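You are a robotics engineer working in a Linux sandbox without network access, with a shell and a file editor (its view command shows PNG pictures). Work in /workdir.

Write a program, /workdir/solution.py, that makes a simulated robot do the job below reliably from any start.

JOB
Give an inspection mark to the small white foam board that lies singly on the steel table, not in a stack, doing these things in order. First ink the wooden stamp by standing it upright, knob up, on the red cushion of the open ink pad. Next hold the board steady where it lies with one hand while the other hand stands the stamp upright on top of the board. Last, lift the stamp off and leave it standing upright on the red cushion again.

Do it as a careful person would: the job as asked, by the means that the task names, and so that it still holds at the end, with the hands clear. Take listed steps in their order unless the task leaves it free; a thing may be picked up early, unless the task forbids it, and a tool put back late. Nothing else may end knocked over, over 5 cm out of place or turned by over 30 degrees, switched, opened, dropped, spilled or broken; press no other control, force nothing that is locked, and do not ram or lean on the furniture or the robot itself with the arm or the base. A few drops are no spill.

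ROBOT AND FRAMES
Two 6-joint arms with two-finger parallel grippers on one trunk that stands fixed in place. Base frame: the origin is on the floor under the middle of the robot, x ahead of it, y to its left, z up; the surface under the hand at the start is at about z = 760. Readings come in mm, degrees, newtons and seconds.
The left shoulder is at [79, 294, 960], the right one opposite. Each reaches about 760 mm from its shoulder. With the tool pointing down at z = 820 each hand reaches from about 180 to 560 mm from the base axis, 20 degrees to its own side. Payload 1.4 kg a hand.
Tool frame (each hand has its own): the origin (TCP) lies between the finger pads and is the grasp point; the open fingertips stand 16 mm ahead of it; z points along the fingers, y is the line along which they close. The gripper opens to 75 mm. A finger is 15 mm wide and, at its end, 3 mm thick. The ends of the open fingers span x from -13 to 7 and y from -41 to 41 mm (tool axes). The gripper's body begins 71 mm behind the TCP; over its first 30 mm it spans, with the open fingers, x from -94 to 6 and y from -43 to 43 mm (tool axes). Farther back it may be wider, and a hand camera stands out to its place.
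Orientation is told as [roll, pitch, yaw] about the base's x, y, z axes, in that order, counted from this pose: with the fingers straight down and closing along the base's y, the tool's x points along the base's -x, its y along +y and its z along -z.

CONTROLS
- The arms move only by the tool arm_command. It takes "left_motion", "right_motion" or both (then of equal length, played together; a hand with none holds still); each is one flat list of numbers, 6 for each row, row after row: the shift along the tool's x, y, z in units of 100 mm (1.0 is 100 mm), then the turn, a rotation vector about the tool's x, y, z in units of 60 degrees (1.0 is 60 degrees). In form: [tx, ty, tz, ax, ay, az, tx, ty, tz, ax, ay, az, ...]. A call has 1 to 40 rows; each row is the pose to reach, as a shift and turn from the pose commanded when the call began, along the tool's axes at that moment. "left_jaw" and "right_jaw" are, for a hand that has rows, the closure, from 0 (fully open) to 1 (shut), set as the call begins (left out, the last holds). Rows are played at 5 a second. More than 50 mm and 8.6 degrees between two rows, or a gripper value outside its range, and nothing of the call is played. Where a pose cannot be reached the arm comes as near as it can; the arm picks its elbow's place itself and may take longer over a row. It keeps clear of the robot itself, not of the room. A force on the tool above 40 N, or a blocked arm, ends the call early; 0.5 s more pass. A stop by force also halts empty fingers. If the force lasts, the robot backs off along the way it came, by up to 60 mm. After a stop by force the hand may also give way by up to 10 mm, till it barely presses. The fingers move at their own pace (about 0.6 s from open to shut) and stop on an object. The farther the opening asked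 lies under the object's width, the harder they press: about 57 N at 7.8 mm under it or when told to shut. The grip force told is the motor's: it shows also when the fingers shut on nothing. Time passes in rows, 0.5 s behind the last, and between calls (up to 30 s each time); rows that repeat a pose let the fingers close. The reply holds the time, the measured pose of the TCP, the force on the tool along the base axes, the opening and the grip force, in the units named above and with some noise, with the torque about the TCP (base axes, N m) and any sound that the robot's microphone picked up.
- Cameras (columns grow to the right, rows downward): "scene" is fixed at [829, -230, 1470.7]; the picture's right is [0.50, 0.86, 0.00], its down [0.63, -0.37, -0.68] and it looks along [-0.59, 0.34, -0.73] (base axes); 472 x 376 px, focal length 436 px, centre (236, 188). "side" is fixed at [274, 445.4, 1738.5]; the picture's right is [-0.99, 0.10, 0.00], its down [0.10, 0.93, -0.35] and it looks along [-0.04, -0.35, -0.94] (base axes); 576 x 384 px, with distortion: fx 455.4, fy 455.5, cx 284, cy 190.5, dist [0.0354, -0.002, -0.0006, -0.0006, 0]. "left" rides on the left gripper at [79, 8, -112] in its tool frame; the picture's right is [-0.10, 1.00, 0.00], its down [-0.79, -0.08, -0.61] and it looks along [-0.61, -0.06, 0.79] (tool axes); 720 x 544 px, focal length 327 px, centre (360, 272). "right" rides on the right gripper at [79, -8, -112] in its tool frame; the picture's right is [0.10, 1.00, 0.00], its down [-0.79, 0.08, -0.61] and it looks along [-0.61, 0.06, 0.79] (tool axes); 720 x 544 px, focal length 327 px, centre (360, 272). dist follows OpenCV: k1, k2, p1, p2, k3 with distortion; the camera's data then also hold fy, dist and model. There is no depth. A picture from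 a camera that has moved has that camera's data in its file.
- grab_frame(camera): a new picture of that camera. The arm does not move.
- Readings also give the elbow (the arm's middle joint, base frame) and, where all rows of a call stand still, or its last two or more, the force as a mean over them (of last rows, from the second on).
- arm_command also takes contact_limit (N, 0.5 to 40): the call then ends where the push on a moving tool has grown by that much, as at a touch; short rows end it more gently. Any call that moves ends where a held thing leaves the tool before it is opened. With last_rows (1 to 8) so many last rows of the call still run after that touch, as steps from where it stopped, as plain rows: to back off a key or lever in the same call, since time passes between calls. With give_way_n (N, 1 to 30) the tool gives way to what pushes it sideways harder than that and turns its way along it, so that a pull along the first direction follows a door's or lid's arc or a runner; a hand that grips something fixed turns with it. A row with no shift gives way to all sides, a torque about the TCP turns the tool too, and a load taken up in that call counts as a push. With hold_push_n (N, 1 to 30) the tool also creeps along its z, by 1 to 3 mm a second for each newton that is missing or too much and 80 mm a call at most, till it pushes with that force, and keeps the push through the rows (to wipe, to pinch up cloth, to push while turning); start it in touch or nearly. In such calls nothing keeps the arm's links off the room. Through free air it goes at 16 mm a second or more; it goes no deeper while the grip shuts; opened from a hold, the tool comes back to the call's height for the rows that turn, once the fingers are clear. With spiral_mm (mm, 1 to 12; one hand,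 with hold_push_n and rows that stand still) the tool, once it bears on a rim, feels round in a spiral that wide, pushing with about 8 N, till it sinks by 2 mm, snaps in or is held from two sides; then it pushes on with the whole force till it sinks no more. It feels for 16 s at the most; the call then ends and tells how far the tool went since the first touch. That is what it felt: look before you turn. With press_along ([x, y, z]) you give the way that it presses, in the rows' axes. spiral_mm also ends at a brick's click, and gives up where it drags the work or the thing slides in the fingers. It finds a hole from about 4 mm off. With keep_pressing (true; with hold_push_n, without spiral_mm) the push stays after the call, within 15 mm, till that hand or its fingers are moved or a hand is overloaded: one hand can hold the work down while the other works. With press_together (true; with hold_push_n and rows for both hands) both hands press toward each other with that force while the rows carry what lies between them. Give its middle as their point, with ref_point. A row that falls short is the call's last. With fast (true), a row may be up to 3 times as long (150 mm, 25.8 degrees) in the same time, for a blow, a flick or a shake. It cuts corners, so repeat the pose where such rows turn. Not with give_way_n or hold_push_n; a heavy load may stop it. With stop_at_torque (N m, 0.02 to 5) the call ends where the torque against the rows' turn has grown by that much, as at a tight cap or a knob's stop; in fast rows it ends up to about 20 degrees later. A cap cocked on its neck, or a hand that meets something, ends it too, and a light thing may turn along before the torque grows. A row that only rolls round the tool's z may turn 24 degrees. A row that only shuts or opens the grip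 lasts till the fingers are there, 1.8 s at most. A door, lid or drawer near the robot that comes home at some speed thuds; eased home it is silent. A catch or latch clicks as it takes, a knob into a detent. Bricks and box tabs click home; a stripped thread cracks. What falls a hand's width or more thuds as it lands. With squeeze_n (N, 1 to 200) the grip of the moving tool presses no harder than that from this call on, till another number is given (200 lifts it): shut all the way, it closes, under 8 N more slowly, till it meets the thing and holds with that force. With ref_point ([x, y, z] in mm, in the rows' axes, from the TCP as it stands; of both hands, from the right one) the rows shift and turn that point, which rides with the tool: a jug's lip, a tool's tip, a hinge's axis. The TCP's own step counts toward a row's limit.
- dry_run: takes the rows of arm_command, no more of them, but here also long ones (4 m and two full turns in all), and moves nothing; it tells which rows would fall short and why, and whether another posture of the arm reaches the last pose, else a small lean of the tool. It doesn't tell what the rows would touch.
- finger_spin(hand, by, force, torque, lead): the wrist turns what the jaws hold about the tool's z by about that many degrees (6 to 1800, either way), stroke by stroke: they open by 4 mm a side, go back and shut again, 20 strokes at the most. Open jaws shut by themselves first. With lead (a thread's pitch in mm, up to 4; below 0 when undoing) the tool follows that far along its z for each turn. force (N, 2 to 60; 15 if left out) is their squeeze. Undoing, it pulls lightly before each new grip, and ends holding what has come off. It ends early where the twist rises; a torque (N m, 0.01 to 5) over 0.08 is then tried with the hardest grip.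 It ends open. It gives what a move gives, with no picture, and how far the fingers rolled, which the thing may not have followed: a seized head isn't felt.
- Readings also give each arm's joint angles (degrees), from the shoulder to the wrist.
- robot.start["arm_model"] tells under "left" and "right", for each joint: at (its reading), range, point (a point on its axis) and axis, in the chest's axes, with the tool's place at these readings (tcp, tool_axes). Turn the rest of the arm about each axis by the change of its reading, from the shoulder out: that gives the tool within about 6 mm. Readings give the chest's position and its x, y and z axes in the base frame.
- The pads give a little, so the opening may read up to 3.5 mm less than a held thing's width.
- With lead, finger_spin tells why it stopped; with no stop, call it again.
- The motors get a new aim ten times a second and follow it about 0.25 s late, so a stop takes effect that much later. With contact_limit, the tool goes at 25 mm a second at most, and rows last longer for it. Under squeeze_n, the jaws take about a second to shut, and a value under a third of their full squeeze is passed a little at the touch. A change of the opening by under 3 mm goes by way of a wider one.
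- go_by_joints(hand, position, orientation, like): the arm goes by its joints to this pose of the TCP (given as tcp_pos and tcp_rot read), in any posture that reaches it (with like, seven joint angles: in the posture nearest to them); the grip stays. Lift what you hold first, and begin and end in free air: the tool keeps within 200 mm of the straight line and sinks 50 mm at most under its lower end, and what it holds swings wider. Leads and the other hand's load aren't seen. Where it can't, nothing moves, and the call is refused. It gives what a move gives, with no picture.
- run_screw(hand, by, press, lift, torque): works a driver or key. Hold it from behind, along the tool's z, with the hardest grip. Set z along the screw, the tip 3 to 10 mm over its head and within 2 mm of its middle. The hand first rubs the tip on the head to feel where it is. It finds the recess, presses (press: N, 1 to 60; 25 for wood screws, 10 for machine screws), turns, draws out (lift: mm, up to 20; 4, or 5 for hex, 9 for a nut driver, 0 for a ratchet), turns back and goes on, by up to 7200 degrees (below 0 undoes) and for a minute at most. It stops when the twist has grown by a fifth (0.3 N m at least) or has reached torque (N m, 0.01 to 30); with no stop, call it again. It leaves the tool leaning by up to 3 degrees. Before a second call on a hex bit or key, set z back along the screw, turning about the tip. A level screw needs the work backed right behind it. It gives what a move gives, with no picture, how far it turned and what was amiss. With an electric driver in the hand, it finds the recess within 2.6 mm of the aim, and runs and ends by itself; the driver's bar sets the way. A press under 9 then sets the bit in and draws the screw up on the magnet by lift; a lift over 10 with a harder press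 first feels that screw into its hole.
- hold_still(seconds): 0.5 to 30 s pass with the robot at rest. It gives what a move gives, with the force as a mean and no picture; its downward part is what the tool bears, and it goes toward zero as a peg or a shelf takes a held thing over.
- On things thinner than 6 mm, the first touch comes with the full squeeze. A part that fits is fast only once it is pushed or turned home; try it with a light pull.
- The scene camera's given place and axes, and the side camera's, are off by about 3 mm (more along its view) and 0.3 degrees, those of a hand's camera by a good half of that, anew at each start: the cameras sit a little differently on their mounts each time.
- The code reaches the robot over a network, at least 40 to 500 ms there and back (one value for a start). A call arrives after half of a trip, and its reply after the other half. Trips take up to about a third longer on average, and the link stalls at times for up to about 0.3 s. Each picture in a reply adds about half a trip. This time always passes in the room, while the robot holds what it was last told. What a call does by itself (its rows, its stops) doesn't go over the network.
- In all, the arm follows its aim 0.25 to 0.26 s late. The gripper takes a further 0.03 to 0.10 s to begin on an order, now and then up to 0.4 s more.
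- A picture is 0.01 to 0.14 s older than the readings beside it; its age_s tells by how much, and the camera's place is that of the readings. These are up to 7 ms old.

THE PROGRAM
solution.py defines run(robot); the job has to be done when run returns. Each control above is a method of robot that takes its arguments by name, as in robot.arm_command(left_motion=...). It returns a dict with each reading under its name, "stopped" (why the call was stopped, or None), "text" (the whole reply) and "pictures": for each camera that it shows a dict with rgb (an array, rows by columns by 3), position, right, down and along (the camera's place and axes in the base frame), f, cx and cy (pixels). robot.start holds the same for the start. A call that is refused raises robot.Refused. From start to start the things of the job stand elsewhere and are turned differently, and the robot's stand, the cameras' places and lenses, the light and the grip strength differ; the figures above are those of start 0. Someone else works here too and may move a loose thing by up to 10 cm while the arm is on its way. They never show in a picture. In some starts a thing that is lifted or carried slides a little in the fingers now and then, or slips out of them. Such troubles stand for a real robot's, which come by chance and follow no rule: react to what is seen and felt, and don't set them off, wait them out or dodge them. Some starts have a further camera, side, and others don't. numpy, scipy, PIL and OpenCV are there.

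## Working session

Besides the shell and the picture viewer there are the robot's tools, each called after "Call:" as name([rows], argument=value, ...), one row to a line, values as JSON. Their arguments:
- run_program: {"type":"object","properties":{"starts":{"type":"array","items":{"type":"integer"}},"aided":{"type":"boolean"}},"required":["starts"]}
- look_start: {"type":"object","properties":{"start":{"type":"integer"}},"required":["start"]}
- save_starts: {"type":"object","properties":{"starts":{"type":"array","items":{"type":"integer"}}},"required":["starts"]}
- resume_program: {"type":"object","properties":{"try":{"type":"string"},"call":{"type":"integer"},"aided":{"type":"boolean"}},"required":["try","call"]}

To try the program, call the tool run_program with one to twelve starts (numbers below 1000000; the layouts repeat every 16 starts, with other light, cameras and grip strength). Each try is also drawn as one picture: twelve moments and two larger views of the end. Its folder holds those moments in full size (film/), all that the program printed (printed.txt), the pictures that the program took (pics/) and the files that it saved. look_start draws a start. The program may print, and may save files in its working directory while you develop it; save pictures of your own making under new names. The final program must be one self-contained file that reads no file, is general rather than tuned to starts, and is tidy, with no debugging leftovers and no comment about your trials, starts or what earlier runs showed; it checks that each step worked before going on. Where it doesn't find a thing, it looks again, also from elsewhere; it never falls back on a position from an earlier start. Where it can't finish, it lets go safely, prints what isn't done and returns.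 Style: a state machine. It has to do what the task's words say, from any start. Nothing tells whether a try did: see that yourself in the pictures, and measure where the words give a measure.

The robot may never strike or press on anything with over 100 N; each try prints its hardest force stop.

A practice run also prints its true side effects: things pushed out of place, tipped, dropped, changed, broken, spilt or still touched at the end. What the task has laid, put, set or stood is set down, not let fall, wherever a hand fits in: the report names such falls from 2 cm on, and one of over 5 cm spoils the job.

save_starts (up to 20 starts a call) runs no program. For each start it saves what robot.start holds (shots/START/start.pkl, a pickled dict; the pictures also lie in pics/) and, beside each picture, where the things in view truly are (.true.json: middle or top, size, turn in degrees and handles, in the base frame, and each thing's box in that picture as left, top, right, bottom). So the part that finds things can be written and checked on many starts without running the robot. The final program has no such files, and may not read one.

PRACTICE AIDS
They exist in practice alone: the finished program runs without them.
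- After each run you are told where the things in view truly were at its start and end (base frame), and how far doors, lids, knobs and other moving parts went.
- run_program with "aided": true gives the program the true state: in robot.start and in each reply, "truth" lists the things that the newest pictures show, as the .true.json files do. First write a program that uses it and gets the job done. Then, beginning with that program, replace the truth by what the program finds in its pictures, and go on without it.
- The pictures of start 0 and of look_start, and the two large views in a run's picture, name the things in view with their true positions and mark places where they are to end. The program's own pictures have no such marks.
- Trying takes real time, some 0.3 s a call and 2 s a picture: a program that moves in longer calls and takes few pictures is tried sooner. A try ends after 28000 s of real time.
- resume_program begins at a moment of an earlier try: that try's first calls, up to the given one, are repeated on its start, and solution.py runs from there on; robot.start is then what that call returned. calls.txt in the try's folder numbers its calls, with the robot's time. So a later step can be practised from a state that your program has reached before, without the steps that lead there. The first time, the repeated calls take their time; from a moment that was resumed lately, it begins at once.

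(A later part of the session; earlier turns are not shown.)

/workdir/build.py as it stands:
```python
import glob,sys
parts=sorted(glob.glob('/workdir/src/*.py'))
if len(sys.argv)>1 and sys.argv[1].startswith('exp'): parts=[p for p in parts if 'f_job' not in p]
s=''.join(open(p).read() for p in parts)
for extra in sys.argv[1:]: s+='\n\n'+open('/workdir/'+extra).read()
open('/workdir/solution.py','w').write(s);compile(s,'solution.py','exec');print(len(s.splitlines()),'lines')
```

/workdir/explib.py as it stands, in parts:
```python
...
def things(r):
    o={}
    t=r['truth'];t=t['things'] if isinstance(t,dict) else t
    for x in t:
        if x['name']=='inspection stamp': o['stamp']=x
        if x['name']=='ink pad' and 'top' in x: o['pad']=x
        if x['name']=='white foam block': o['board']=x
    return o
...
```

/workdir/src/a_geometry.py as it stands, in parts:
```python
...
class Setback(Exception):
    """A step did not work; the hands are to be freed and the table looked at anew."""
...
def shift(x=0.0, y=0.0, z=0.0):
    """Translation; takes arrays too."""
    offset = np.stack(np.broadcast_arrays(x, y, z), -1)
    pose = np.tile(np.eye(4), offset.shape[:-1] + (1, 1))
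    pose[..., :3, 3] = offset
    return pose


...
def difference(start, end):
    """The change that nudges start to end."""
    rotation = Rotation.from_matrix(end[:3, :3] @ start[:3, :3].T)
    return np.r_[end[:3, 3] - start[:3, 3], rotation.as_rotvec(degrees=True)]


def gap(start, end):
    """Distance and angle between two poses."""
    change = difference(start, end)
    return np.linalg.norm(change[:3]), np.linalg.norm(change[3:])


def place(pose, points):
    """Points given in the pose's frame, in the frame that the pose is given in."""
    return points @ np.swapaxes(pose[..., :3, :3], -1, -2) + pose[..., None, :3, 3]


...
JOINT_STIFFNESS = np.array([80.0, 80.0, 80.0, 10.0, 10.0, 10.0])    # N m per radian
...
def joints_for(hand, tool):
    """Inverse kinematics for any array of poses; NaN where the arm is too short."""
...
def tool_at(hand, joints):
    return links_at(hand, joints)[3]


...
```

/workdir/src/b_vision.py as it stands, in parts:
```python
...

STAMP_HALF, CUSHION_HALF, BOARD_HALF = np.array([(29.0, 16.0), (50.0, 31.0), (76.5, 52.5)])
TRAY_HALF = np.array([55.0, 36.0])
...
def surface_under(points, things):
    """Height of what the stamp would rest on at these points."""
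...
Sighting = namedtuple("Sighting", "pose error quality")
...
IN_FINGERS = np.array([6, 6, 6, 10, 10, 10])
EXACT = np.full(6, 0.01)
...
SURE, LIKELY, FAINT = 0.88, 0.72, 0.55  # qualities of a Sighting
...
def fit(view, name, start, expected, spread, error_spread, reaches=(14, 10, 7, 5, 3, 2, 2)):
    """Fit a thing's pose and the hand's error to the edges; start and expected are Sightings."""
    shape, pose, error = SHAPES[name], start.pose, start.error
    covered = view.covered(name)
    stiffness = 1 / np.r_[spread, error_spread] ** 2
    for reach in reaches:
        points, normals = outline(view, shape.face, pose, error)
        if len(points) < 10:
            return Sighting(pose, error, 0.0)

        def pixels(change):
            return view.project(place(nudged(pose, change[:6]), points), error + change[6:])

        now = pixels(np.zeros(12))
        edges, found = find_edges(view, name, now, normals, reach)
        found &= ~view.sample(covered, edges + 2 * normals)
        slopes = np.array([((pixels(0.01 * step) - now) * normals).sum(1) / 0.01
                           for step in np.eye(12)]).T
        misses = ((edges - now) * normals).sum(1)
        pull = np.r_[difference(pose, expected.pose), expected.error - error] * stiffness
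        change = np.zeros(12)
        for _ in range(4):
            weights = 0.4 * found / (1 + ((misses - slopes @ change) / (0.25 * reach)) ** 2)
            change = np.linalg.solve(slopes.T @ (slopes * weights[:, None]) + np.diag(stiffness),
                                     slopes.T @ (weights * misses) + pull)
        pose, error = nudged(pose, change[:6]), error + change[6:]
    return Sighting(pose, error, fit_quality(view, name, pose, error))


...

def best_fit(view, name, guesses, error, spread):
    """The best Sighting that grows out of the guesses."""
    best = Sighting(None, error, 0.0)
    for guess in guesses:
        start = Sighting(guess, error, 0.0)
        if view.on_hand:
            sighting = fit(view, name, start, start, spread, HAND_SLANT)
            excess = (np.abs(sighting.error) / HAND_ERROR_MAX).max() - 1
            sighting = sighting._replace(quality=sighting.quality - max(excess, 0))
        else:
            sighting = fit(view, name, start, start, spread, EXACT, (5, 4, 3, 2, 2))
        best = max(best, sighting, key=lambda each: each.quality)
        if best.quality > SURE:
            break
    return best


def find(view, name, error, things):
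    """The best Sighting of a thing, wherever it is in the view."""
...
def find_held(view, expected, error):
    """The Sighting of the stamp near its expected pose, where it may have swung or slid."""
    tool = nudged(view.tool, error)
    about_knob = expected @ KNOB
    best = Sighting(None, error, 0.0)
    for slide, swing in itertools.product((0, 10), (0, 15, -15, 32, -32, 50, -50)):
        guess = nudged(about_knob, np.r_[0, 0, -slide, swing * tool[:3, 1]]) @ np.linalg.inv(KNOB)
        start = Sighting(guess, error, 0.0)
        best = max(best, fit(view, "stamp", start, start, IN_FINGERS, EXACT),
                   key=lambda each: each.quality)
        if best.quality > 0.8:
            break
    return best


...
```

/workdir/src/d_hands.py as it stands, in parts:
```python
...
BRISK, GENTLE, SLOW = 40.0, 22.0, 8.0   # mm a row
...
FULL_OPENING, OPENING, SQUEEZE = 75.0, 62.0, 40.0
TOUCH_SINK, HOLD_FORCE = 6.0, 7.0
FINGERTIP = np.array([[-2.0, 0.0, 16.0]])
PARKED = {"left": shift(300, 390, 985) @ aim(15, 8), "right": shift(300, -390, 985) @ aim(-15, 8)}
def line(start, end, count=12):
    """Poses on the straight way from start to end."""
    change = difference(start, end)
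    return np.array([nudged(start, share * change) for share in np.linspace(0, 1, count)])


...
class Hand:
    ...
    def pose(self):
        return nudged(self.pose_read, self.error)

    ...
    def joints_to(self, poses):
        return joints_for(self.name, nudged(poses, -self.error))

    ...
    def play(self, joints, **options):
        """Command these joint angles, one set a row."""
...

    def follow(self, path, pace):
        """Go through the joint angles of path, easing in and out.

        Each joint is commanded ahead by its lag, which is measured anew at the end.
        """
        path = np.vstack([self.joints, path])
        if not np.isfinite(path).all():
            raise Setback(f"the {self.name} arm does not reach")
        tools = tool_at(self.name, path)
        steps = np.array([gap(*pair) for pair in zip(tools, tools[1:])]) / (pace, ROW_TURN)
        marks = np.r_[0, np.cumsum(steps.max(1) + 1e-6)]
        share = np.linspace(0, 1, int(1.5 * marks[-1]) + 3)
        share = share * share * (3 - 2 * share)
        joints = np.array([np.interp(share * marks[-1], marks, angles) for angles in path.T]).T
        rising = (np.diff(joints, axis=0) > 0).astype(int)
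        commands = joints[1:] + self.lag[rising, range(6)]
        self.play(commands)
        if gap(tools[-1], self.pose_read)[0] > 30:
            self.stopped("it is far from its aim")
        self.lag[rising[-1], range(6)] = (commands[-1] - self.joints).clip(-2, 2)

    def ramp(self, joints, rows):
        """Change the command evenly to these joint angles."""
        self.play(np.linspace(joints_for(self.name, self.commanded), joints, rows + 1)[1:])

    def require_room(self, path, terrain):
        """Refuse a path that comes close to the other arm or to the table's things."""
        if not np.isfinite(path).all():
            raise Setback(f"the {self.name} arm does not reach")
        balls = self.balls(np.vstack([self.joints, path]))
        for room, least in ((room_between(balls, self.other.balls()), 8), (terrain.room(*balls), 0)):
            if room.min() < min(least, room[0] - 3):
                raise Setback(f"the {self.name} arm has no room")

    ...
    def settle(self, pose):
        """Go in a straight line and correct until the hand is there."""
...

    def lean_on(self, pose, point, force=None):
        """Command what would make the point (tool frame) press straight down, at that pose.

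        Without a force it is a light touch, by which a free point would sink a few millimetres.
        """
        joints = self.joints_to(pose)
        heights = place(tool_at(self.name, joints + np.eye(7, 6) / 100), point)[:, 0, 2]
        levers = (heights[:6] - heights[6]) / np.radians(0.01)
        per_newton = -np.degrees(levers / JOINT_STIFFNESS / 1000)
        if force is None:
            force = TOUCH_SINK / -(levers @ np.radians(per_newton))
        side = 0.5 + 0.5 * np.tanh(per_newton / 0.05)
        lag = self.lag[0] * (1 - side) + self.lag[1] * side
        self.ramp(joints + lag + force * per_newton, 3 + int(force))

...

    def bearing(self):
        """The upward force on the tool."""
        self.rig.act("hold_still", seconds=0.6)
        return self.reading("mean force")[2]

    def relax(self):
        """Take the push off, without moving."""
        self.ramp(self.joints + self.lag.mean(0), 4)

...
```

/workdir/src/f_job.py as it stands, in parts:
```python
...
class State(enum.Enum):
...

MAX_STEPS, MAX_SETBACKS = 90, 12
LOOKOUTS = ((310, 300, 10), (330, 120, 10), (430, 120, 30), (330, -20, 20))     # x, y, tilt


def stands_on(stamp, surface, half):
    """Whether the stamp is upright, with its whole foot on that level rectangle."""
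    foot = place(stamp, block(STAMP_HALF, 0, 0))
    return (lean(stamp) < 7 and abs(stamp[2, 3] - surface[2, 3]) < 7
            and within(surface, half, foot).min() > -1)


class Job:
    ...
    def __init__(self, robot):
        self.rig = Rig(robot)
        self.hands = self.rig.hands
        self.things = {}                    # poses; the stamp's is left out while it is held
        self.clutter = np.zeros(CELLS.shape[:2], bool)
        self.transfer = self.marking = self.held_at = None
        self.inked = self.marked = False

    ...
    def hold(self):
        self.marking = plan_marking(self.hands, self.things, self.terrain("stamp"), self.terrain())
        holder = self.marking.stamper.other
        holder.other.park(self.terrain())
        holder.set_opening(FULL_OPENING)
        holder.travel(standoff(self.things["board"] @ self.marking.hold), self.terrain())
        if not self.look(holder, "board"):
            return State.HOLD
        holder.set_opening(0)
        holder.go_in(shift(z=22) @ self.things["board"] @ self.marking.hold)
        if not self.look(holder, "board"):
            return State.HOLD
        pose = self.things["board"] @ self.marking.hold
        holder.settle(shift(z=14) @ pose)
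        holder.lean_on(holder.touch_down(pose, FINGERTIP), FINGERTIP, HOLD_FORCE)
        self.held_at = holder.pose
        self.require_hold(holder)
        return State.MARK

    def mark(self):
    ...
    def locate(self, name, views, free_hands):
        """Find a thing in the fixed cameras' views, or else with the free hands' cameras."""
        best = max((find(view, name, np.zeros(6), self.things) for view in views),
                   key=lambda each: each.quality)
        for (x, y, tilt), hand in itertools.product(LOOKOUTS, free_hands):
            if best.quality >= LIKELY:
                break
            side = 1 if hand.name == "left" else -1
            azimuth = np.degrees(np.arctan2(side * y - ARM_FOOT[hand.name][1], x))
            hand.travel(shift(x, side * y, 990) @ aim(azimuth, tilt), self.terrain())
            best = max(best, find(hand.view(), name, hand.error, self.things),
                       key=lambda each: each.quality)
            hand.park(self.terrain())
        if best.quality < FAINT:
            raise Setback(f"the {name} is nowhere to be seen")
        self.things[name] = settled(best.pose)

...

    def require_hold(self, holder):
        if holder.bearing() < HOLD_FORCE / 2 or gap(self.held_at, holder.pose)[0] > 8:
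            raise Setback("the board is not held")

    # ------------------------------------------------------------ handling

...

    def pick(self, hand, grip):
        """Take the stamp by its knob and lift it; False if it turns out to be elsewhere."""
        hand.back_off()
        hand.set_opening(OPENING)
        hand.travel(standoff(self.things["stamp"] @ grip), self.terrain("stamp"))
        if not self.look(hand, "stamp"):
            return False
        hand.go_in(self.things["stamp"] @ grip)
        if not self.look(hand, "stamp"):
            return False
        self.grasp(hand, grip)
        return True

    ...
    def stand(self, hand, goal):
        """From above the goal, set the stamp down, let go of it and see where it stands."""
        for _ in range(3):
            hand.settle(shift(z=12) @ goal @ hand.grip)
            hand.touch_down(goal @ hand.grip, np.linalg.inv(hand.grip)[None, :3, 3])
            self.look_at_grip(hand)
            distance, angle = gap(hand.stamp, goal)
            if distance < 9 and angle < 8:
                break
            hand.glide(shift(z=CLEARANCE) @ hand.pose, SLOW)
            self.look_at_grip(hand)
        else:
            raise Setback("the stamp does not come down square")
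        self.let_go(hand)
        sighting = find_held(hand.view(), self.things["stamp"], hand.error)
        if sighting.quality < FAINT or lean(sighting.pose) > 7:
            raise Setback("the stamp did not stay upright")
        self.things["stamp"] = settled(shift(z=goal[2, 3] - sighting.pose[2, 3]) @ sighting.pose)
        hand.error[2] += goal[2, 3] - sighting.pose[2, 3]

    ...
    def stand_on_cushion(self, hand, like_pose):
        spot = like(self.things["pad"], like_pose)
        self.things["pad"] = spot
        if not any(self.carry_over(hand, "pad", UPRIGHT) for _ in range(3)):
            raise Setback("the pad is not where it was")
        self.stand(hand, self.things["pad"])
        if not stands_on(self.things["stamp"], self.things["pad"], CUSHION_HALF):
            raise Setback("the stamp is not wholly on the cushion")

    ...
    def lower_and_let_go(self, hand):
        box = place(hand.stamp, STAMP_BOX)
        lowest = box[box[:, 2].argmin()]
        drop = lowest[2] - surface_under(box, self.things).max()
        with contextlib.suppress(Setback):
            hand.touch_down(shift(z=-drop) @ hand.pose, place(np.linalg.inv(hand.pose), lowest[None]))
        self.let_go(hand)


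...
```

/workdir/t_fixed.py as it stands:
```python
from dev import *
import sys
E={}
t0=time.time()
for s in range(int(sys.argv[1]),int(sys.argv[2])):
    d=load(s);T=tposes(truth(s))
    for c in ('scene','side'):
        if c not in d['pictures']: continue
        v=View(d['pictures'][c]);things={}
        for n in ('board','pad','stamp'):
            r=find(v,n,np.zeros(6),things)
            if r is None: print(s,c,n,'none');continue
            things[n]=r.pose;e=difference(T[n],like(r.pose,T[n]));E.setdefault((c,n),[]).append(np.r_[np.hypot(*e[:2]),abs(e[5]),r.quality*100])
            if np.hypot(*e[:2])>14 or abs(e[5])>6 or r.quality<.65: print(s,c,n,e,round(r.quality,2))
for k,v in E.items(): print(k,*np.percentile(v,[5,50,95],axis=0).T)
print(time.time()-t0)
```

Call:
run_program(starts=[8], aided=true)

```text
start 8: the program ran to its end; ended at 84 s after 52 calls; force stops 0; side effects: none; picture: runs/010_start8/film.png
truly, at the start (base frame, mm): inspection stamp middle [339.0, -83.0, 798.0], turned -145.0 degrees; ink pad top [348.0, 233.0, 774.0], turned 155.0 degrees; white foam block middle [449.0, 26.0, 777.0], turned 171.0 degrees; ink pad middle [333.0, 200.0, 768.0], turned 155.0 degrees; second hooked bottom flap middle [530.0, 406.0, 773.0], turned to 2.5 degrees (shut 90.0, open 0.0); second hooked bottom flap middle [543.0, 408.0, 789.0], turned to 3.7 degrees (shut 90.0, open 0.0); second hooked bottom flap middle [541.0, 410.0, 786.0], turned to 3.5 degrees (shut 90.0, open 0.0); second hooked bottom flap middle [532.0, 408.0, 770.0], turned to 2.2 degrees (shut 90.0, open 0.0); second hooked bottom flap middle [540.0, 412.0, 783.0], turned to 2.7 degrees (shut 90.0, open 0.0); second hooked bottom flap middle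 [539.0, 413.0, 779.0], turned to 2.5 degrees (shut 90.0, open 0.0); second hooked bottom flap middle [534.0, 410.0, 767.0], turned to 2.0 degrees (shut 90.0, open 0.0); second hooked bottom flap middle [559.0, 407.0, 791.0], turned to 2.5 degrees (shut 90.0, open 0.0); second hooked bottom flap middle [538.0, 415.0, 776.0], turned to 2.3 degrees (shut 90.0, open 0.0); bottom tongue flap middle [539.0, 430.0, 791.0], turned to -3.5 degrees (shut 90.0, open 0.0); bottom tongue flap middle [528.0, 428.0, 775.0], turned to -2.6 degrees (shut 90.0, open 0.0); bottom tongue flap middle [537.0, 431.0, 788.0], turned to -3.8 degrees (shut 90.0, open 0.0)
truly, at the end (base frame, mm): inspection stamp middle [339.0, -83.0, 798.0], turned -145.0 degrees; ink pad top [348.0, 233.0, 774.0], turned 155.0 degrees; white foam block middle [452.0, 27.0, 777.0], turned 171.0 degrees; ink pad middle [333.0, 200.0, 768.0], turned 155.0 degrees; count key middle [489.0, -258.0, 797.0], slid to -0.0 (shut 0.0, open 5.0); tally counter middle [505.0, -275.0, 783.0], turned -90.0 degrees; zero key middle [489.0, -297.0, 797.0], slid to -0.0 (shut 0.0, open 5.0); second hooked bottom flap middle [530.0, 406.0, 773.0], turned to 2.5 degrees (shut 90.0, open 0.0); second hooked bottom flap middle [543.0, 408.0, 789.0], turned to 3.7 degrees (shut 90.0, open 0.0); second hooked bottom flap middle [541.0, 410.0, 786.0], turned to 3.5 degrees (shut 90.0, open 0.0); second hooked bottom flap middle [532.0, 408.0, 770.0], turned to 2.2 degrees (shut 90.0, open 0.0); second hooked bottom flap middle [540.0, 412.0, 783.0], turned to 2.7 degrees (shut 90.0, open 0.0); second hooked bottom flap middle [539.0, 413.0, 779.0], turned to 2.5 degrees (shut 90.0, open 0.0); second hooked bottom flap middle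 [559.0, 407.0, 791.0], turned to 2.5 degrees (shut 90.0, open 0.0); second hooked bottom flap middle [534.0, 410.0, 767.0], turned to 2.0 degrees (shut 90.0, open 0.0); second hooked bottom flap middle [538.0, 415.0, 776.0], turned to 2.3 degrees (shut 90.0, open 0.0)
truly, parts that move: second hooked bottom flap turns from 90 (shut) to 0 (open) degrees: 2.5 at the start, 2.5 to 2.5 on the way, 2.5 at the end; second hooked bottom flap turns from 90 (shut) to 0 (open) degrees: 3.7 at the start, 3.7 to 3.7 on the way, 3.7 at the end; second hooked bottom flap turns from 90 (shut) to 0 (open) degrees: 3.5 at the start, 3.5 to 3.5 on the way, 3.5 at the end; second hooked bottom flap turns from 90 (shut) to 0 (open) degrees: 2.2 at the start, 2.2 to 2.2 on the way, 2.2 at the end; second hooked bottom flap turns from 90 (shut) to 0 (open) degrees: 2.7 at the start, 2.7 to 2.7 on the way, 2.7 at the end; second hooked bottom flap turns from 90 (shut) to 0 (open) degrees: 2.5 at the start, 2.5 to 2.5 on the way, 2.5 at the end; second hooked bottom flap turns from 90 (shut) to 0 (open) degrees: 2 at the start, 2 to 2 on the way, 2 at the end; second hooked bottom flap turns from 90 (shut) to 0 (open) degrees: 2.5 at the start, 2.5 to 2.5 on the way, 2.5 at the end
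```

```bash
cd /workdir; cat $(ls -d runs/* | tail -1)/o.txt
```

```text
[ 0.5 -1.8 -3.5 -2.7  0.1  1.5] 0.964785881268069
6 [ 0.8 -0.5  7.0 -0.1 -0.2  0.1] [0.17, 0.18, 1.84] [([449.0, 26.0, 777.0], 171.0, 0, [760.0, 794.0])]
3 [ 0.4 -1.0  3.6 -0.1 -0.1  0.0] [-0.78, -0.01, 2.11] [([449.0, 26.0, 777.0], 171.0, 0, [760.0, 794.0])]
0 [ 0.9 -1.0  3.0 -0.2 -0.3  0.0] [-0.08, 0.17, 2.57] [([449.0, 26.0, 777.0], 171.0, 0, [760.0, 794.0])]
-3 [ 1.8 -1.1  1.1 -0.1 -0.4  0.0] [-1.78, -1.35, 3.14] [([450.0, 26.0, 776.0], 171.0, 0, [759.0, 793.0])]
-6 [ 2.8 -0.6 -0.2 -0.1 -0.6 -0.1] [-0.03, -0.34, 3.39] [([450.0, 26.0, 775.0], 171.0, 0, [758.0, 792.0])]
-9 [ 3.3 -0.6 -2.3 -0.0 -0.7 -0.1] [-1.67, -0.7, 3.63] [([450.0, 26.0, 774.0], 171.0, 0, [757.0, 791.0])]
-12 [ 3.7 -0.5 -3.5  0.0 -0.8 -0.1] [-0.38, -0.37, 4.12] [([451.0, 26.0, 774.0], 171.0, 0, [757.0, 791.0])]
-15 [ 3.8 -0.3 -5.1  0.1 -0.9 -0.1] [-0.94, -0.51, 4.64] [([451.0, 27.0, 773.0], 171.0, 0, [756.0, 790.0])]
-18 [ 4.6 -0.3 -6.3  0.2 -1.0 -0.1] [-1.75, -0.67, 5.41] [([451.0, 27.0, 772.0], 171.0, 0, [755.0, 789.0])]
-22 [ 4.9  0.4 -7.8  0.3 -1.1 -0.1] [-1.67, -0.96, 6.45] [([452.0, 27.0, 772.0], 171.0, 0, [755.0, 789.0])]
-26 [ 5.6  0.8 -9.1  0.4 -1.3 -0.0] [-1.74, -0.96, 7.42] [([453.0, 28.0, 771.0], 171.0, 0, [754.0, 788.0])]
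-30 [  6.7   1.3 -10.2   0.5  -1.5  -0.1] [-2.2, -1.4, 8.34] [([454.0, 28.0, 771.0], 171.0, 0, [754.0, 788.0])]
[([452.0, 27.0, 777.0], 171.0, 0, [760.0, 794.0])]
```

```bash
cd /workdir; python - <<'EOF'
p='src/d_hands.py';s=open(p).read()
s=s.replace('''    def follow(self, path, pace):
        """Go through the joint angles of path, easing in and out.

        Each joint is commanded ahead by its lag, which is measured anew at the end.
        """''','''    def follow(self, path, pace, push=None):
        """Go through the joint angles of path, easing in and out.

        Each joint is commanded ahead by its lag. In free air the lag is measured anew at the end;
        on a way into contact, push holds the angles to add by then.
        """''')
s=s.replace('''        self.play(commands)
        if gap(''','''        if push is not None:
            self.play(commands + share[1:, None] * push)
            return
        self.play(commands)
        if gap(''')
a=s.index('    def ramp(');b=s.index('    def require_room(')
s=s[:a]+s[b:]
a=s.index('    def lean_on(');b=s.index('    def bearing(')
s=s[:a]+'''    def press(self, pose, force):
        """Go to the pose, commanded so far beyond it that the fingertips push straight down."""
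        path = self.joints_to(line(self.pose, pose)[1:])
        heights = place(tool_at(self.name, path[-1] + np.eye(7, 6) / 100), FINGERTIP)[:, 0, 2]
        levers = (heights[:6] - heights[6]) / np.radians(0.01) / 1000
        self.follow(path, SLOW / 2, -np.degrees(force * levers / JOINT_STIFFNESS))

    def touch_down(self, pose):
        """Sink to the pose and on, until what is held bears on something."""
        for depth in (6, 11, 16):
            self.press(shift(z=-depth) @ pose, 0)
            if self.pose[2, 3] > pose[2, 3] - depth + 2.5:
                return
        raise Setback(f"the {self.name} hand met no surface")

'''+s[b:]
s=s.replace("self.ramp(self.joints + self.lag.mean(0), 4)","self.play(np.linspace(joints_for(self.name, self.commanded), self.joints + self.lag.mean(0), 4))")
s=s.replace("TOUCH_SINK, HOLD_FORCE = 6.0, 7.0\n","")
s=s.replace('''        for _ in range(4):
            distance, angle = gap(self.pose, pose)
            if distance < 1.3 and angle < 0.8:''','''        for _ in range(4):
            distance, angle = gap(self.pose, pose)
            if distance < 2 and angle < 1:''')
open(p,'w').write(s)

p='src/f_job.py';s=open(p).read()
s=s.replace('''        pose = self.things["board"] @ self.marking.hold
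        holder.settle(shift(z=14) @ pose)
        holder.lean_on(holder.touch_down(pose, FINGERTIP), FINGERTIP, HOLD_FORCE)
        self.held_at = holder.pose
        self.require_hold(holder)
        return State.MARK
''','''        self.press_on_board(holder, self.things["board"] @ self.marking.hold)
        return State.MARK
''')
s=s.replace('''    def require_hold(self, holder):
        if holder.bearing() < HOLD_FORCE / 2 or gap(self.held_at, holder.pose)[0] > 8:
            raise Setback("the board is not held")
''','''    def require_hold(self, holder):
        force = holder.bearing() - self.holding.idle_force
        if force < HOLD_FORCE / 3 or gap(self.holding.pose, holder.pose)[0] > 8:
            raise Setback("the board is not held")
''')
s=s.replace('''    def pick(self''','''    def press_on_board(self, holder, pose):
        """Press the fingertips on the board, whose top gives way."""
        holder.settle(shift(z=16) @ pose)
        holder.press(shift(z=5) @ pose, 0)
        idle_force = holder.bearing()
        for push in (HOLD_FORCE, HOLD_FORCE + 2, HOLD_FORCE + 4):
            holder.press(shift(z=-FOAM_GIVE) @ pose, push)
            sunk = pose[2, 3] - holder.pose[2, 3]
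            if sunk > 2 * FOAM_GIVE:
                break
            if holder.bearing() - idle_force > 0.75 * HOLD_FORCE:
                self.holding = Holding(holder.pose, idle_force)
                self.things["board"] = shift(z=-FOAM_GIVE) @ self.things["board"]
                return
        raise Setback("the fingertips do not bear on the board")

    def pick(self''')
s=s.replace("self.held_at = None","self.holding = None")
s=s.replace("MAX_STEPS, MAX_SETBACKS = 90, 12\n","MAX_STEPS, MAX_SETBACKS = 90, 12\nHOLD_FORCE, FOAM_GIVE = 5.0, 11.0\n")
s=s.replace('''

def stands_on(''','''
Holding = namedtuple("Holding", "pose idle_force")


def stands_on(''')
s=s.replace("hand.touch_down(goal @ hand.grip, np.linalg.inv(hand.grip)[None, :3, 3])","hand.touch_down(goal @ hand.grip)")
s=s.replace('''        lowest = box[box[:, 2].argmin()]
        drop = lowest[2] - surface_under(box, self.things).max()
''','''        drop = box[:, 2].min() - surface_under(box, self.things).max()
''').replace("hand.touch_down(shift(z=-drop) @ hand.pose, place(np.linalg.inv(hand.pose), lowest[None]))","hand.touch_down(shift(z=-drop) @ hand.pose)")
s=s.replace('''            distance, angle = gap(hand.stamp, goal)
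            if distance < 9 and angle < 8:
''','''            miss = difference(goal, hand.stamp)
            if np.hypot(*miss[:2]) < 8 and np.linalg.norm(miss[3:]) < 9:
''')
s=s.replace('''        best = max((find(view, name, np.zeros(6), self.things) for view in views),
                   key=lambda each: each.quality)
''','''        best = Sighting(None, None, 0.0)
        for view in views:
            if best.quality < SURE:
                best = better(best, find(view, name, np.zeros(6), self.things))
''').replace('''            best = max(best, find(hand.view(), name, hand.error, self.things),
                       key=lambda each: each.quality)
''','''            best = better(best, find(hand.view(), name, hand.error, self.things))
''')
s=s.replace('self.things["pad"], CUSHION_HALF)','self.things["pad"], CUSHION_HALF - 2)')
open(p,'w').write(s)

p='src/b_vision.py';s=open(p).read()
s=s.replace("(50.0, 31.0)","(51.4, 31.6)")
s=s.replace("best = max(best, sighting, key=lambda each: each.quality)","best = better(best, sighting)")
s=s.replace('''        best = max(best, fit(view, "stamp", start, start, IN_FINGERS, EXACT),
                   key=lambda each: each.quality)
        if best.quality > 0.8:''','''        sighting = fit(view, "stamp", start, start, IN_FINGERS, EXACT)
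        if sighting.quality > best.quality + 0.04:
            best = sighting
        if best.quality > 0.8:''')
s=s.replace('''def best_fit(''','''def better(*sightings):
    return max(sightings, key=lambda sighting: sighting.quality)


def best_fit(''')
open(p,'w').write(s)
EOF
python t_fixed.py 0 24; python build.py dbg.py
cat > sm.py <<'EOF'
import sys,glob,re
pat=re.compile(sys.argv[2]) if len(sys.argv)>2 else re.compile('SETBACK|STOPPED|SOUND')
for r in sorted(glob.glob(f'runs/{sys.argv[1]}*')):
    L=open(r+'/dbg.txt').read().splitlines();print('##',r,' '.join(l.split('== ')[1] for l in L if '== ' in l))
    for l in L:
        if pat.search(l): print(re.sub(' +',' ',l).replace('[ ','[')[:230])
EOF
```

```text
0 side board [ 137.2 -327.6    0.0   -0.0   -0.0  -30.0] 0.21
0 side stamp [-4.7  1.9 -0.0 -0.0  0.0  6.4] 0.69
3 side board [-16.2   4.8  -0.0  -0.0   0.0   0.4] 0.66
8 side board [-9.7  3.1  0.0  0.0 -0.0 -0.2] 0.61
8 side stamp [  4.6 -11.5  -0.0   0.0  -0.0 -43.8] 0.55
12 scene stamp [-3.1 -4.7 -0.0 -0.0  0.0 10.3] 0.68
14 side stamp [ 2.8  1.0 -0.0 -0.0  0.0 -8.1] 0.78
16 scene board [  12.9 -323.0    0.0   -0.1   -0.0  -30.2] 0.44
16 scene stamp [-4.4  2.6 -0.0 -0.0 -0.0 -3.9] 0.62
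17 scene pad [-10.3  10.3  -0.0  -0.1  -0.1  -0.2] 0.97
1453 linesTraceback (most recent call last):
  File "/workdir/t_fixed.py", line 13, in <module>
    things[n]=r.pose;e=difference(T[n],like(r.pose,T[n]));E.setdefault((c,n),[]).append(np.r_[np.hypot(*e[:2]),abs(e[5]),r.quality*100])
                                       ~~~~^^^^^^^^^^^^^
  File "/workdir/src/b_vision.py", line 398, in like
    return pose if np.sum(pose[:3, :2] * other[:3, :2]) >= 0 else pose @ turn("z", 180)
                          ~~~~^^^^^^^^
TypeError: 'NoneType' object is not subscriptable
```

Call:
run_program(starts=[2,3,6,10], aided=true)

```text
start 2: the program ran to its end; ended at 363 s after 199 calls; force stops 0; side effects: none; picture: runs/011_start2/film.png
truly, at the start (base frame, mm): inspection stamp middle [392.0, -122.0, 798.0], turned 90.0 degrees; ink pad top [454.0, 217.0, 774.0], turned -5.0 degrees; white foam block middle [501.0, 18.0, 777.0], turned 95.0 degrees; ink pad middle [457.0, 253.0, 768.0], turned -5.0 degrees; count key middle [539.0, -208.0, 797.0], slid to -0.0 (shut 0.0, open 5.0); zero key middle [539.0, -247.0, 797.0], slid to -0.0 (shut 0.0, open 5.0); tally counter middle [555.0, -225.0, 783.0], turned -90.0 degrees
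truly, at the end (base frame, mm): inspection stamp middle [454.0, 218.0, 812.0], turned 180.0 degrees; ink pad top [454.0, 217.0, 774.0], turned -5.0 degrees; white foam block middle [498.0, 21.0, 777.0], turned 95.0 degrees; ink pad middle [457.0, 253.0, 768.0], turned -5.0 degrees; zero key middle [539.0, -247.0, 797.0], slid to -0.0 (shut 0.0, open 5.0); second hooked bottom flap middle [580.0, 456.0, 773.0], turned to 2.5 degrees (shut 90.0, open 0.0); second hooked bottom flap middle [593.0, 458.0, 789.0], turned to 3.7 degrees (shut 90.0, open 0.0); bottom tongue flap middle [578.0, 478.0, 775.0], turned to -2.6 degrees (shut 90.0, open 0.0); bottom tongue flap middle [589.0, 480.0, 791.0], turned to -3.5 degrees (shut 90.0, open 0.0); second hooked bottom flap middle [591.0, 460.0, 786.0], turned to 3.5 degrees (shut 90.0, open 0.0); count key middle [539.0, -208.0, 797.0], slid to -0.0 (shut 0.0, open 5.0); bottom tongue flap middle [602.0, 478.0, 794.0], turned to -3.7 degrees (shut 90.0, open 0.0); second hooked bottom flap middle [608.0, 457.0, 791.0], turned to 2.5 degrees (shut 90.0, open 0.0); bottom tongue flap middle [615.0, 474.0, 800.0], turned to -3.5 degrees (shut 90.0, open 0.0); bottom tongue flap middle [612.0, 481.0, 797.0], turned to -3.7 degrees (shut 90.0, open 0.0); gold label sticker middle [545.0, -545.0, 760.0], turned -90.0 degrees
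truly, parts that move: count key slides from 0 (shut) to 5 (open) mm: -0 at the start, -0 to -0 on the way, -0 at the end; zero key slides from 0 (shut) to 5 (open) mm: -0 at the start, -0 to -0 on the way, -0 at the end; second hooked bottom flap turns from 90 (shut) to 0 (open) degrees: 2.5 at the start, 2.5 to 2.5 on the way, 2.5 at the end; bottom tongue flap turns from 90 (shut) to 0 (open) degrees: -2.6 at the start, -2.6 to -2.6 on the way, -2.6 at the end; bottom tongue flap turns from 90 (shut) to 0 (open) degrees: -3.5 at the start, -3.5 to -3.5 on the way, -3.5 at the end; second hooked bottom flap turns from 90 (shut) to 0 (open) degrees: 3.7 at the start, 3.7 to 3.7 on the way, 3.7 at the end; bottom tongue flap turns from 90 (shut) to 0 (open) degrees: -3.8 at the start, -3.8 to -3.8 on the way, -3.8 at the end; second hooked bottom flap turns from 90 (shut) to 0 (open) degrees: 3.5 at the start, 3.5 to 3.5 on the way, 3.5 at the end
Could not stand the stamp on the held board: the stamp did not stay upright.
Could not stand the stamp on the held board: the board has moved.
The board is marked, and the stamp stands on its cushion.

start 3: the program ran to its end; ended at 142 s after 91 calls; force stops 0; side effects: foam sheet is still touched; picture: runs/011_start3/film.png
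truly, at the start (base frame, mm): inspection stamp middle [332.0, 33.0, 798.0], turned 33.0 degrees; ink pad top [289.0, 178.0, 774.0], turned -1.0 degrees; white foam block middle [555.0, -12.0, 777.0], turned -15.0 degrees; count key middle [489.0, -208.0, 797.0], slid to -0.0 (shut 0.0, open 5.0); ink pad middle [290.0, 214.0, 768.0], turned -1.0 degrees; zero key middle [489.0, -247.0, 797.0], slid to -0.0 (shut 0.0, open 5.0); tally counter middle [505.0, -225.0, 783.0], turned -90.0 degrees; check scale tare button middle [496.0, -461.0, 779.0], slid to -0.0 (shut 0.0, open 2.0); check scale middle [585.0, -410.0, 769.0], turned -93.0 degrees
truly, at the end (base frame, mm): inspection stamp middle [292.0, 181.0, 812.0], turned -1.0 degrees; ink pad top [291.0, 177.0, 774.0], turned -1.0 degrees; white foam block middle [556.0, -10.0, 771.0], turned -14.0 degrees; count key middle [489.0, -208.0, 797.0], slid to -0.0 (shut 0.0, open 5.0); tally counter middle [505.0, -225.0, 783.0], turned -90.0 degrees; zero key middle [489.0, -247.0, 797.0], slid to -0.0 (shut 0.0, open 5.0); front wall middle [866.0, -15.0, 818.0], turned to 90.0 degrees (shut 0.0, open 90.0); tuck flap middle [862.0, -15.0, 871.0], turned to 58.0 degrees (shut 90.0, open 0.0); ink pad middle [292.0, 213.0, 768.0], turned -1.0 degrees; notched bottom flap middle [895.0, -15.0, 763.0], turned to 89.8 degrees (shut 90.0, open 0.0); front wall middle [868.0, -21.0, 938.0], turned to 90.0 degrees (shut 0.0, open 90.0); second hooked bottom flap middle [530.0, 456.0, 773.0], turned to 2.5 degrees (shut 90.0, open 0.0); bottom tongue flap middle [539.0, 480.0, 791.0], turned to -3.5 degrees (shut 90.0, open 0.0); second hooked bottom flap middle [543.0, 458.0, 789.0], turned to 3.7 degrees (shut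 90.0, open 0.0); bottom tongue flap middle [537.0, 481.0, 788.0], turned to -3.8 degrees (shut 90.0, open 0.0); second hooked bottom flap middle [541.0, 460.0, 786.0], turned to 3.5 degrees (shut 90.0, open 0.0)
truly, parts that move: count key slides from 0 (shut) to 5 (open) mm: -0 at the start, -0 to -0 on the way, -0 at the end; zero key slides from 0 (shut) to 5 (open) mm: -0 at the start, -0 to -0 on the way, -0 at the end; check scale tare button slides from 0 (shut) to 2 (open) mm: -0 at the start, -0 to -0 on the way, -0 at the end; second hooked bottom flap turns from 90 (shut) to 0 (open) degrees: 2.5 at the start, 2.5 to 2.5 on the way, 2.5 at the end; second hooked bottom flap turns from 90 (shut) to 0 (open) degrees: 3.7 at the start, 3.7 to 3.7 on the way, 3.7 at the end; bottom tongue flap turns from 90 (shut) to 0 (open) degrees: -3.5 at the start, -3.5 to -3.5 on the way, -3.5 at the end; second hooked bottom flap turns from 90 (shut) to 0 (open) degrees: 3.5 at the start, 3.5 to 3.5 on the way, 3.5 at the end; bottom tongue flap turns from 90 (shut) to 0 (open) degrees: -3.8 at the start, -3.8 to -3.8 on the way, -3.8 at the end
Could not clear the hands and check: arm_command was refused: row 1 steps farther than a row can; nothing moved.
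Could not look over the table: arm_command was refused: row 1 steps farther than a row can; nothing moved.
Could not look over the table: arm_command was refused: row 1 steps farther than a row can; nothing moved.
Could not look over the table: arm_command was refused: row 1 steps farther than a row can; nothing moved.
Could not look over the table: arm_command was refused: row 1 steps farther than a row can; nothing moved.
Could not look over the table: arm_command was refused: row 1 steps farther than a row can; nothing moved.
Could not look over the table: arm_command was refused: row 1 steps farther than a row can; nothing moved.
Could not look over the table: arm_command was refused: row 1 steps farther than a row can; nothing moved.
Could not look over the table: arm_command was refused: row 1 steps farther than a row can; nothing moved.
Could not look over the table: arm_command was refused: row 1 steps farther than a row can; nothing moved.
Could not look over the table: arm_command was refused: row 1 steps farther than a row can; nothing moved.
Could not look over the table: arm_command was refused: row 1 steps farther than a row can; nothing moved.
Could not look over the table: arm_command was refused: row 1 steps farther than a row can; nothing moved.
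Not done: leave the stamp on the cushion.

start 6: the program ran to its end; ended at 147 s after 74 calls; force stops 0; side effects: none; picture: runs/011_start6/film.png
truly, at the start (base frame, mm): inspection stamp middle [291.0, -136.0, 798.0], turned -89.0 degrees; ink pad top [290.0, 237.0, 774.0], turned -48.0 degrees; white foam block middle [342.0, 8.0, 777.0], turned -48.0 degrees; ink pad middle [317.0, 261.0, 768.0], turned -48.0 degrees; count key middle [439.0, -258.0, 797.0], slid to -0.0 (shut 0.0, open 5.0); zero key middle [439.0, -297.0, 797.0], slid to -0.0 (shut 0.0, open 5.0); tally counter middle [455.0, -275.0, 783.0], turned -90.0 degrees; second hooked bottom flap middle [493.0, 408.0, 789.0], turned to 3.7 degrees (shut 90.0, open 0.0); second hooked bottom flap middle [480.0, 406.0, 773.0], turned to 2.5 degrees (shut 90.0, open 0.0); second hooked bottom flap middle [491.0, 410.0, 786.0], turned to 3.5 degrees (shut 90.0, open 0.0); second hooked bottom flap middle [490.0, 412.0, 783.0], turned to 2.7 degrees (shut 90.0, open 0.0); second hooked bottom flap middle [509.0, 407.0, 791.0], turned to 2.5 degrees (shut 90.0, open 0.0); second hooked bottom flap middle [489.0, 413.0, 779.0], turned to 2.5 degrees (shut 90.0, open 0.0); second hooked bottom flap middle [523.0, 403.0, 798.0], turned to 3.6 degrees (shut 90.0, open 0.0); second hooked bottom flap middle [488.0, 415.0, 776.0], turned to 2.3 degrees (shut 90.0, open 0.0); bottom tongue flap middle [489.0, 430.0, 791.0], turned to -3.5 degrees (shut 90.0, open 0.0)
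truly, at the end (base frame, mm): inspection stamp middle [292.0, 235.0, 812.0], turned -48.0 degrees; ink pad top [290.0, 237.0, 774.0], turned -48.0 degrees; white foam block middle [341.0, 10.0, 777.0], turned -48.0 degrees; ink pad middle [317.0, 261.0, 768.0], turned -48.0 degrees; zero key middle [439.0, -297.0, 797.0], slid to -0.0 (shut 0.0, open 5.0); count key middle [439.0, -258.0, 797.0], slid to -0.0 (shut 0.0, open 5.0); bottom tongue flap middle [489.0, 430.0, 791.0], turned to -3.5 degrees (shut 90.0, open 0.0); bottom tongue flap middle [487.0, 431.0, 788.0], turned to -3.8 degrees (shut 90.0, open 0.0); second hooked bottom flap middle [493.0, 408.0, 789.0], turned to 3.7 degrees (shut 90.0, open 0.0); second hooked bottom flap middle [491.0, 410.0, 786.0], turned to 3.5 degrees (shut 90.0, open 0.0); bottom tongue flap middle [486.0, 433.0, 785.0], turned to -3.2 degrees (shut 90.0, open 0.0); second hooked bottom flap middle [480.0, 406.0, 773.0], turned to 2.5 degrees (shut 90.0, open 0.0); bottom tongue flap middle [478.0, 428.0, 775.0], turned to -2.6 degrees (shut 90.0, open 0.0); second hooked bottom flap middle [490.0, 412.0, 783.0], turned to 2.7 degrees (shut 90.0, open 0.0); bottom tongue flap middle [485.0, 435.0, 781.0], turned to -2.5 degrees (shut 90.0, open 0.0); second hooked bottom flap middle [489.0, 413.0, 779.0], turned to 2.5 degrees (shut 90.0, open 0.0)
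truly, parts that move: count key slides from 0 (shut) to 5 (open) mm: -0 at the start, -0 to -0 on the way, -0 at the end; zero key slides from 0 (shut) to 5 (open) mm: -0 at the start, -0 to -0 on the way, -0 at the end; second hooked bottom flap turns from 90 (shut) to 0 (open) degrees: 3.7 at the start, 3.7 to 3.7 on the way, 3.7 at the end; second hooked bottom flap turns from 90 (shut) to 0 (open) degrees: 2.5 at the start, 2.5 to 2.5 on the way, 2.5 at the end; second hooked bottom flap turns from 90 (shut) to 0 (open) degrees: 3.5 at the start, 3.5 to 3.5 on the way, 3.5 at the end; second hooked bottom flap turns from 90 (shut) to 0 (open) degrees: 2.7 at the start, 2.7 to 2.7 on the way, 2.7 at the end; second hooked bottom flap turns from 90 (shut) to 0 (open) degrees: 2.5 at the start, 2.5 to 2.5 on the way, 2.5 at the end; second hooked bottom flap turns from 90 (shut) to 0 (open) degrees: 2.5 at the start, 2.5 to 2.5 on the way, 2.5 at the end
The board is marked, and the stamp stands on its cushion.

start 10: the program ran to its end; ended at 146 s after 82 calls; force stops 0; side effects: foam sheet is still touched; picture: runs/011_start10/film.png
truly, at the start (base frame, mm): inspection stamp middle [314.0, -274.0, 798.0], turned 112.0 degrees; ink pad top [380.0, 50.0, 774.0], turned 56.0 degrees; white foam block middle [571.0, 50.0, 777.0], turned -167.0 degrees; ink pad middle [350.0, 71.0, 768.0], turned 56.0 degrees; count key middle [489.0, -258.0, 797.0], slid to -0.0 (shut 0.0, open 5.0); zero key middle [489.0, -297.0, 797.0], slid to -0.0 (shut 0.0, open 5.0); tally counter middle [505.0, -275.0, 783.0], turned -90.0 degrees; check scale tare button middle [496.0, -511.0, 779.0], slid to -0.0 (shut 0.0, open 2.0); check scale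 middle [585.0, -460.0, 769.0], turned -93.0 degrees; second hooked bottom flap middle [530.0, 406.0, 773.0], turned to 2.5 degrees (shut 90.0, open 0.0); second hooked bottom flap middle [543.0, 408.0, 789.0], turned to 3.7 degrees (shut 90.0, open 0.0); second hooked bottom flap middle [541.0, 410.0, 786.0], turned to 3.5 degrees (shut 90.0, open 0.0); second hooked bottom flap middle [532.0, 408.0, 770.0], turned to 2.2 degrees (shut 90.0, open 0.0); second hooked bottom flap middle [540.0, 412.0, 783.0], turned to 2.7 degrees (shut 90.0, open 0.0); second hooked bottom flap middle [539.0, 413.0, 779.0], turned to 2.5 degrees (shut 90.0, open 0.0); second hooked bottom flap middle [559.0, 407.0, 791.0], turned to 2.5 degrees (shut 90.0, open 0.0)
truly, at the end (base frame, mm): inspection stamp middle [378.0, 52.0, 812.0], turned -124.0 degrees; ink pad top [381.0, 53.0, 774.0], turned 56.0 degrees; white foam block middle [574.0, 49.0, 771.0], turned -167.0 degrees; front wall middle [866.0, 52.0, 818.0], turned to 90.0 degrees (shut 0.0, open 90.0); front wall middle [867.0, 167.0, 818.0], turned to 90.0 degrees (shut 0.0, open 90.0); tuck flap middle [862.0, 52.0, 871.0], turned to 58.0 degrees (shut 90.0, open 0.0); ink pad middle [351.0, 73.0, 768.0], turned 56.0 degrees; tuck flap middle [863.0, 167.0, 871.0], turned to 58.0 degrees (shut 90.0, open 0.0); notched bottom flap middle [895.0, 52.0, 763.0], turned to 89.8 degrees (shut 90.0, open 0.0); zero key middle [489.0, -297.0, 797.0], slid to -0.0 (shut 0.0, open 5.0); front wall middle [861.0, 163.0, 937.0], turned to 89.9 degrees (shut 0.0, open 90.0); notched bottom flap middle [897.0, 167.0, 763.0], turned to 89.8 degrees (shut 90.0, open 0.0); lid middle [715.0, 374.0, 772.0], turned to 2.4 degrees (shut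 90.0, open -15.0); front wall middle [866.0, 46.0, 938.0], turned to 89.9 degrees (shut 0.0, open 90.0); notched bottom flap middle [896.0, 46.0, 882.0], turned to 89.9 degrees (shut 90.0, open 0.0); tuck flap middle [771.0, 358.0, 768.0], turned to 10.7 degrees (shut 90.0, open 0.0)
truly, parts that move: count key slides from 0 (shut) to 5 (open) mm: -0 at the start, -0 to -0 on the way, -0 at the end; zero key slides from 0 (shut) to 5 (open) mm: -0 at the start, -0 to -0 on the way, -0 at the end; check scale tare button slides from 0 (shut) to 2 (open) mm: -0 at the start, -0 to -0 on the way, -0 at the end; second hooked bottom flap turns from 90 (shut) to 0 (open) degrees: 2.5 at the start, 2.5 to 2.5 on the way, 2.5 at the end; second hooked bottom flap turns from 90 (shut) to 0 (open) degrees: 3.7 at the start, 3.7 to 3.7 on the way, 3.7 at the end; second hooked bottom flap turns from 90 (shut) to 0 (open) degrees: 3.5 at the start, 3.5 to 3.5 on the way, 3.5 at the end; second hooked bottom flap turns from 90 (shut) to 0 (open) degrees: 2.2 at the start, 2.2 to 2.2 on the way, 2.2 at the end; second hooked bottom flap turns from 90 (shut) to 0 (open) degrees: 2.7 at the start, 2.7 to 2.7 on the way, 2.7 at the end
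Could not clear the hands and check: arm_command was refused: row 1 steps farther than a row can; nothing moved.
Could not look over the table: arm_command was refused: row 1 steps farther than a row can; nothing moved.
Could not look over the table: arm_command was refused: row 1 steps farther than a row can; nothing moved.
Could not look over the table: arm_command was refused: row 1 steps farther than a row can; nothing moved.
Could not look over the table: arm_command was refused: row 1 steps farther than a row can; nothing moved.
Could not look over the table: arm_command was refused: row 1 steps farther than a row can; nothing moved.
Could not look over the table: arm_command was refused: row 1 steps farther than a row can; nothing moved.
Could not look over the table: arm_command was refused: row 1 steps farther than a row can; nothing moved.
Could not look over the table: arm_command was refused: row 1 steps farther than a row can; nothing moved.
Could not look over the table: arm_command was refused: row 1 steps farther than a row can; nothing moved.
Could not look over the table: arm_command was refused: row 1 steps farther than a row can; nothing moved.
Could not look over the table: arm_command was refused: row 1 steps farther than a row can; nothing moved.
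Could not look over the table: arm_command was refused: row 1 steps farther than a row can; nothing moved.
Not done: leave the stamp on the cushion.
```

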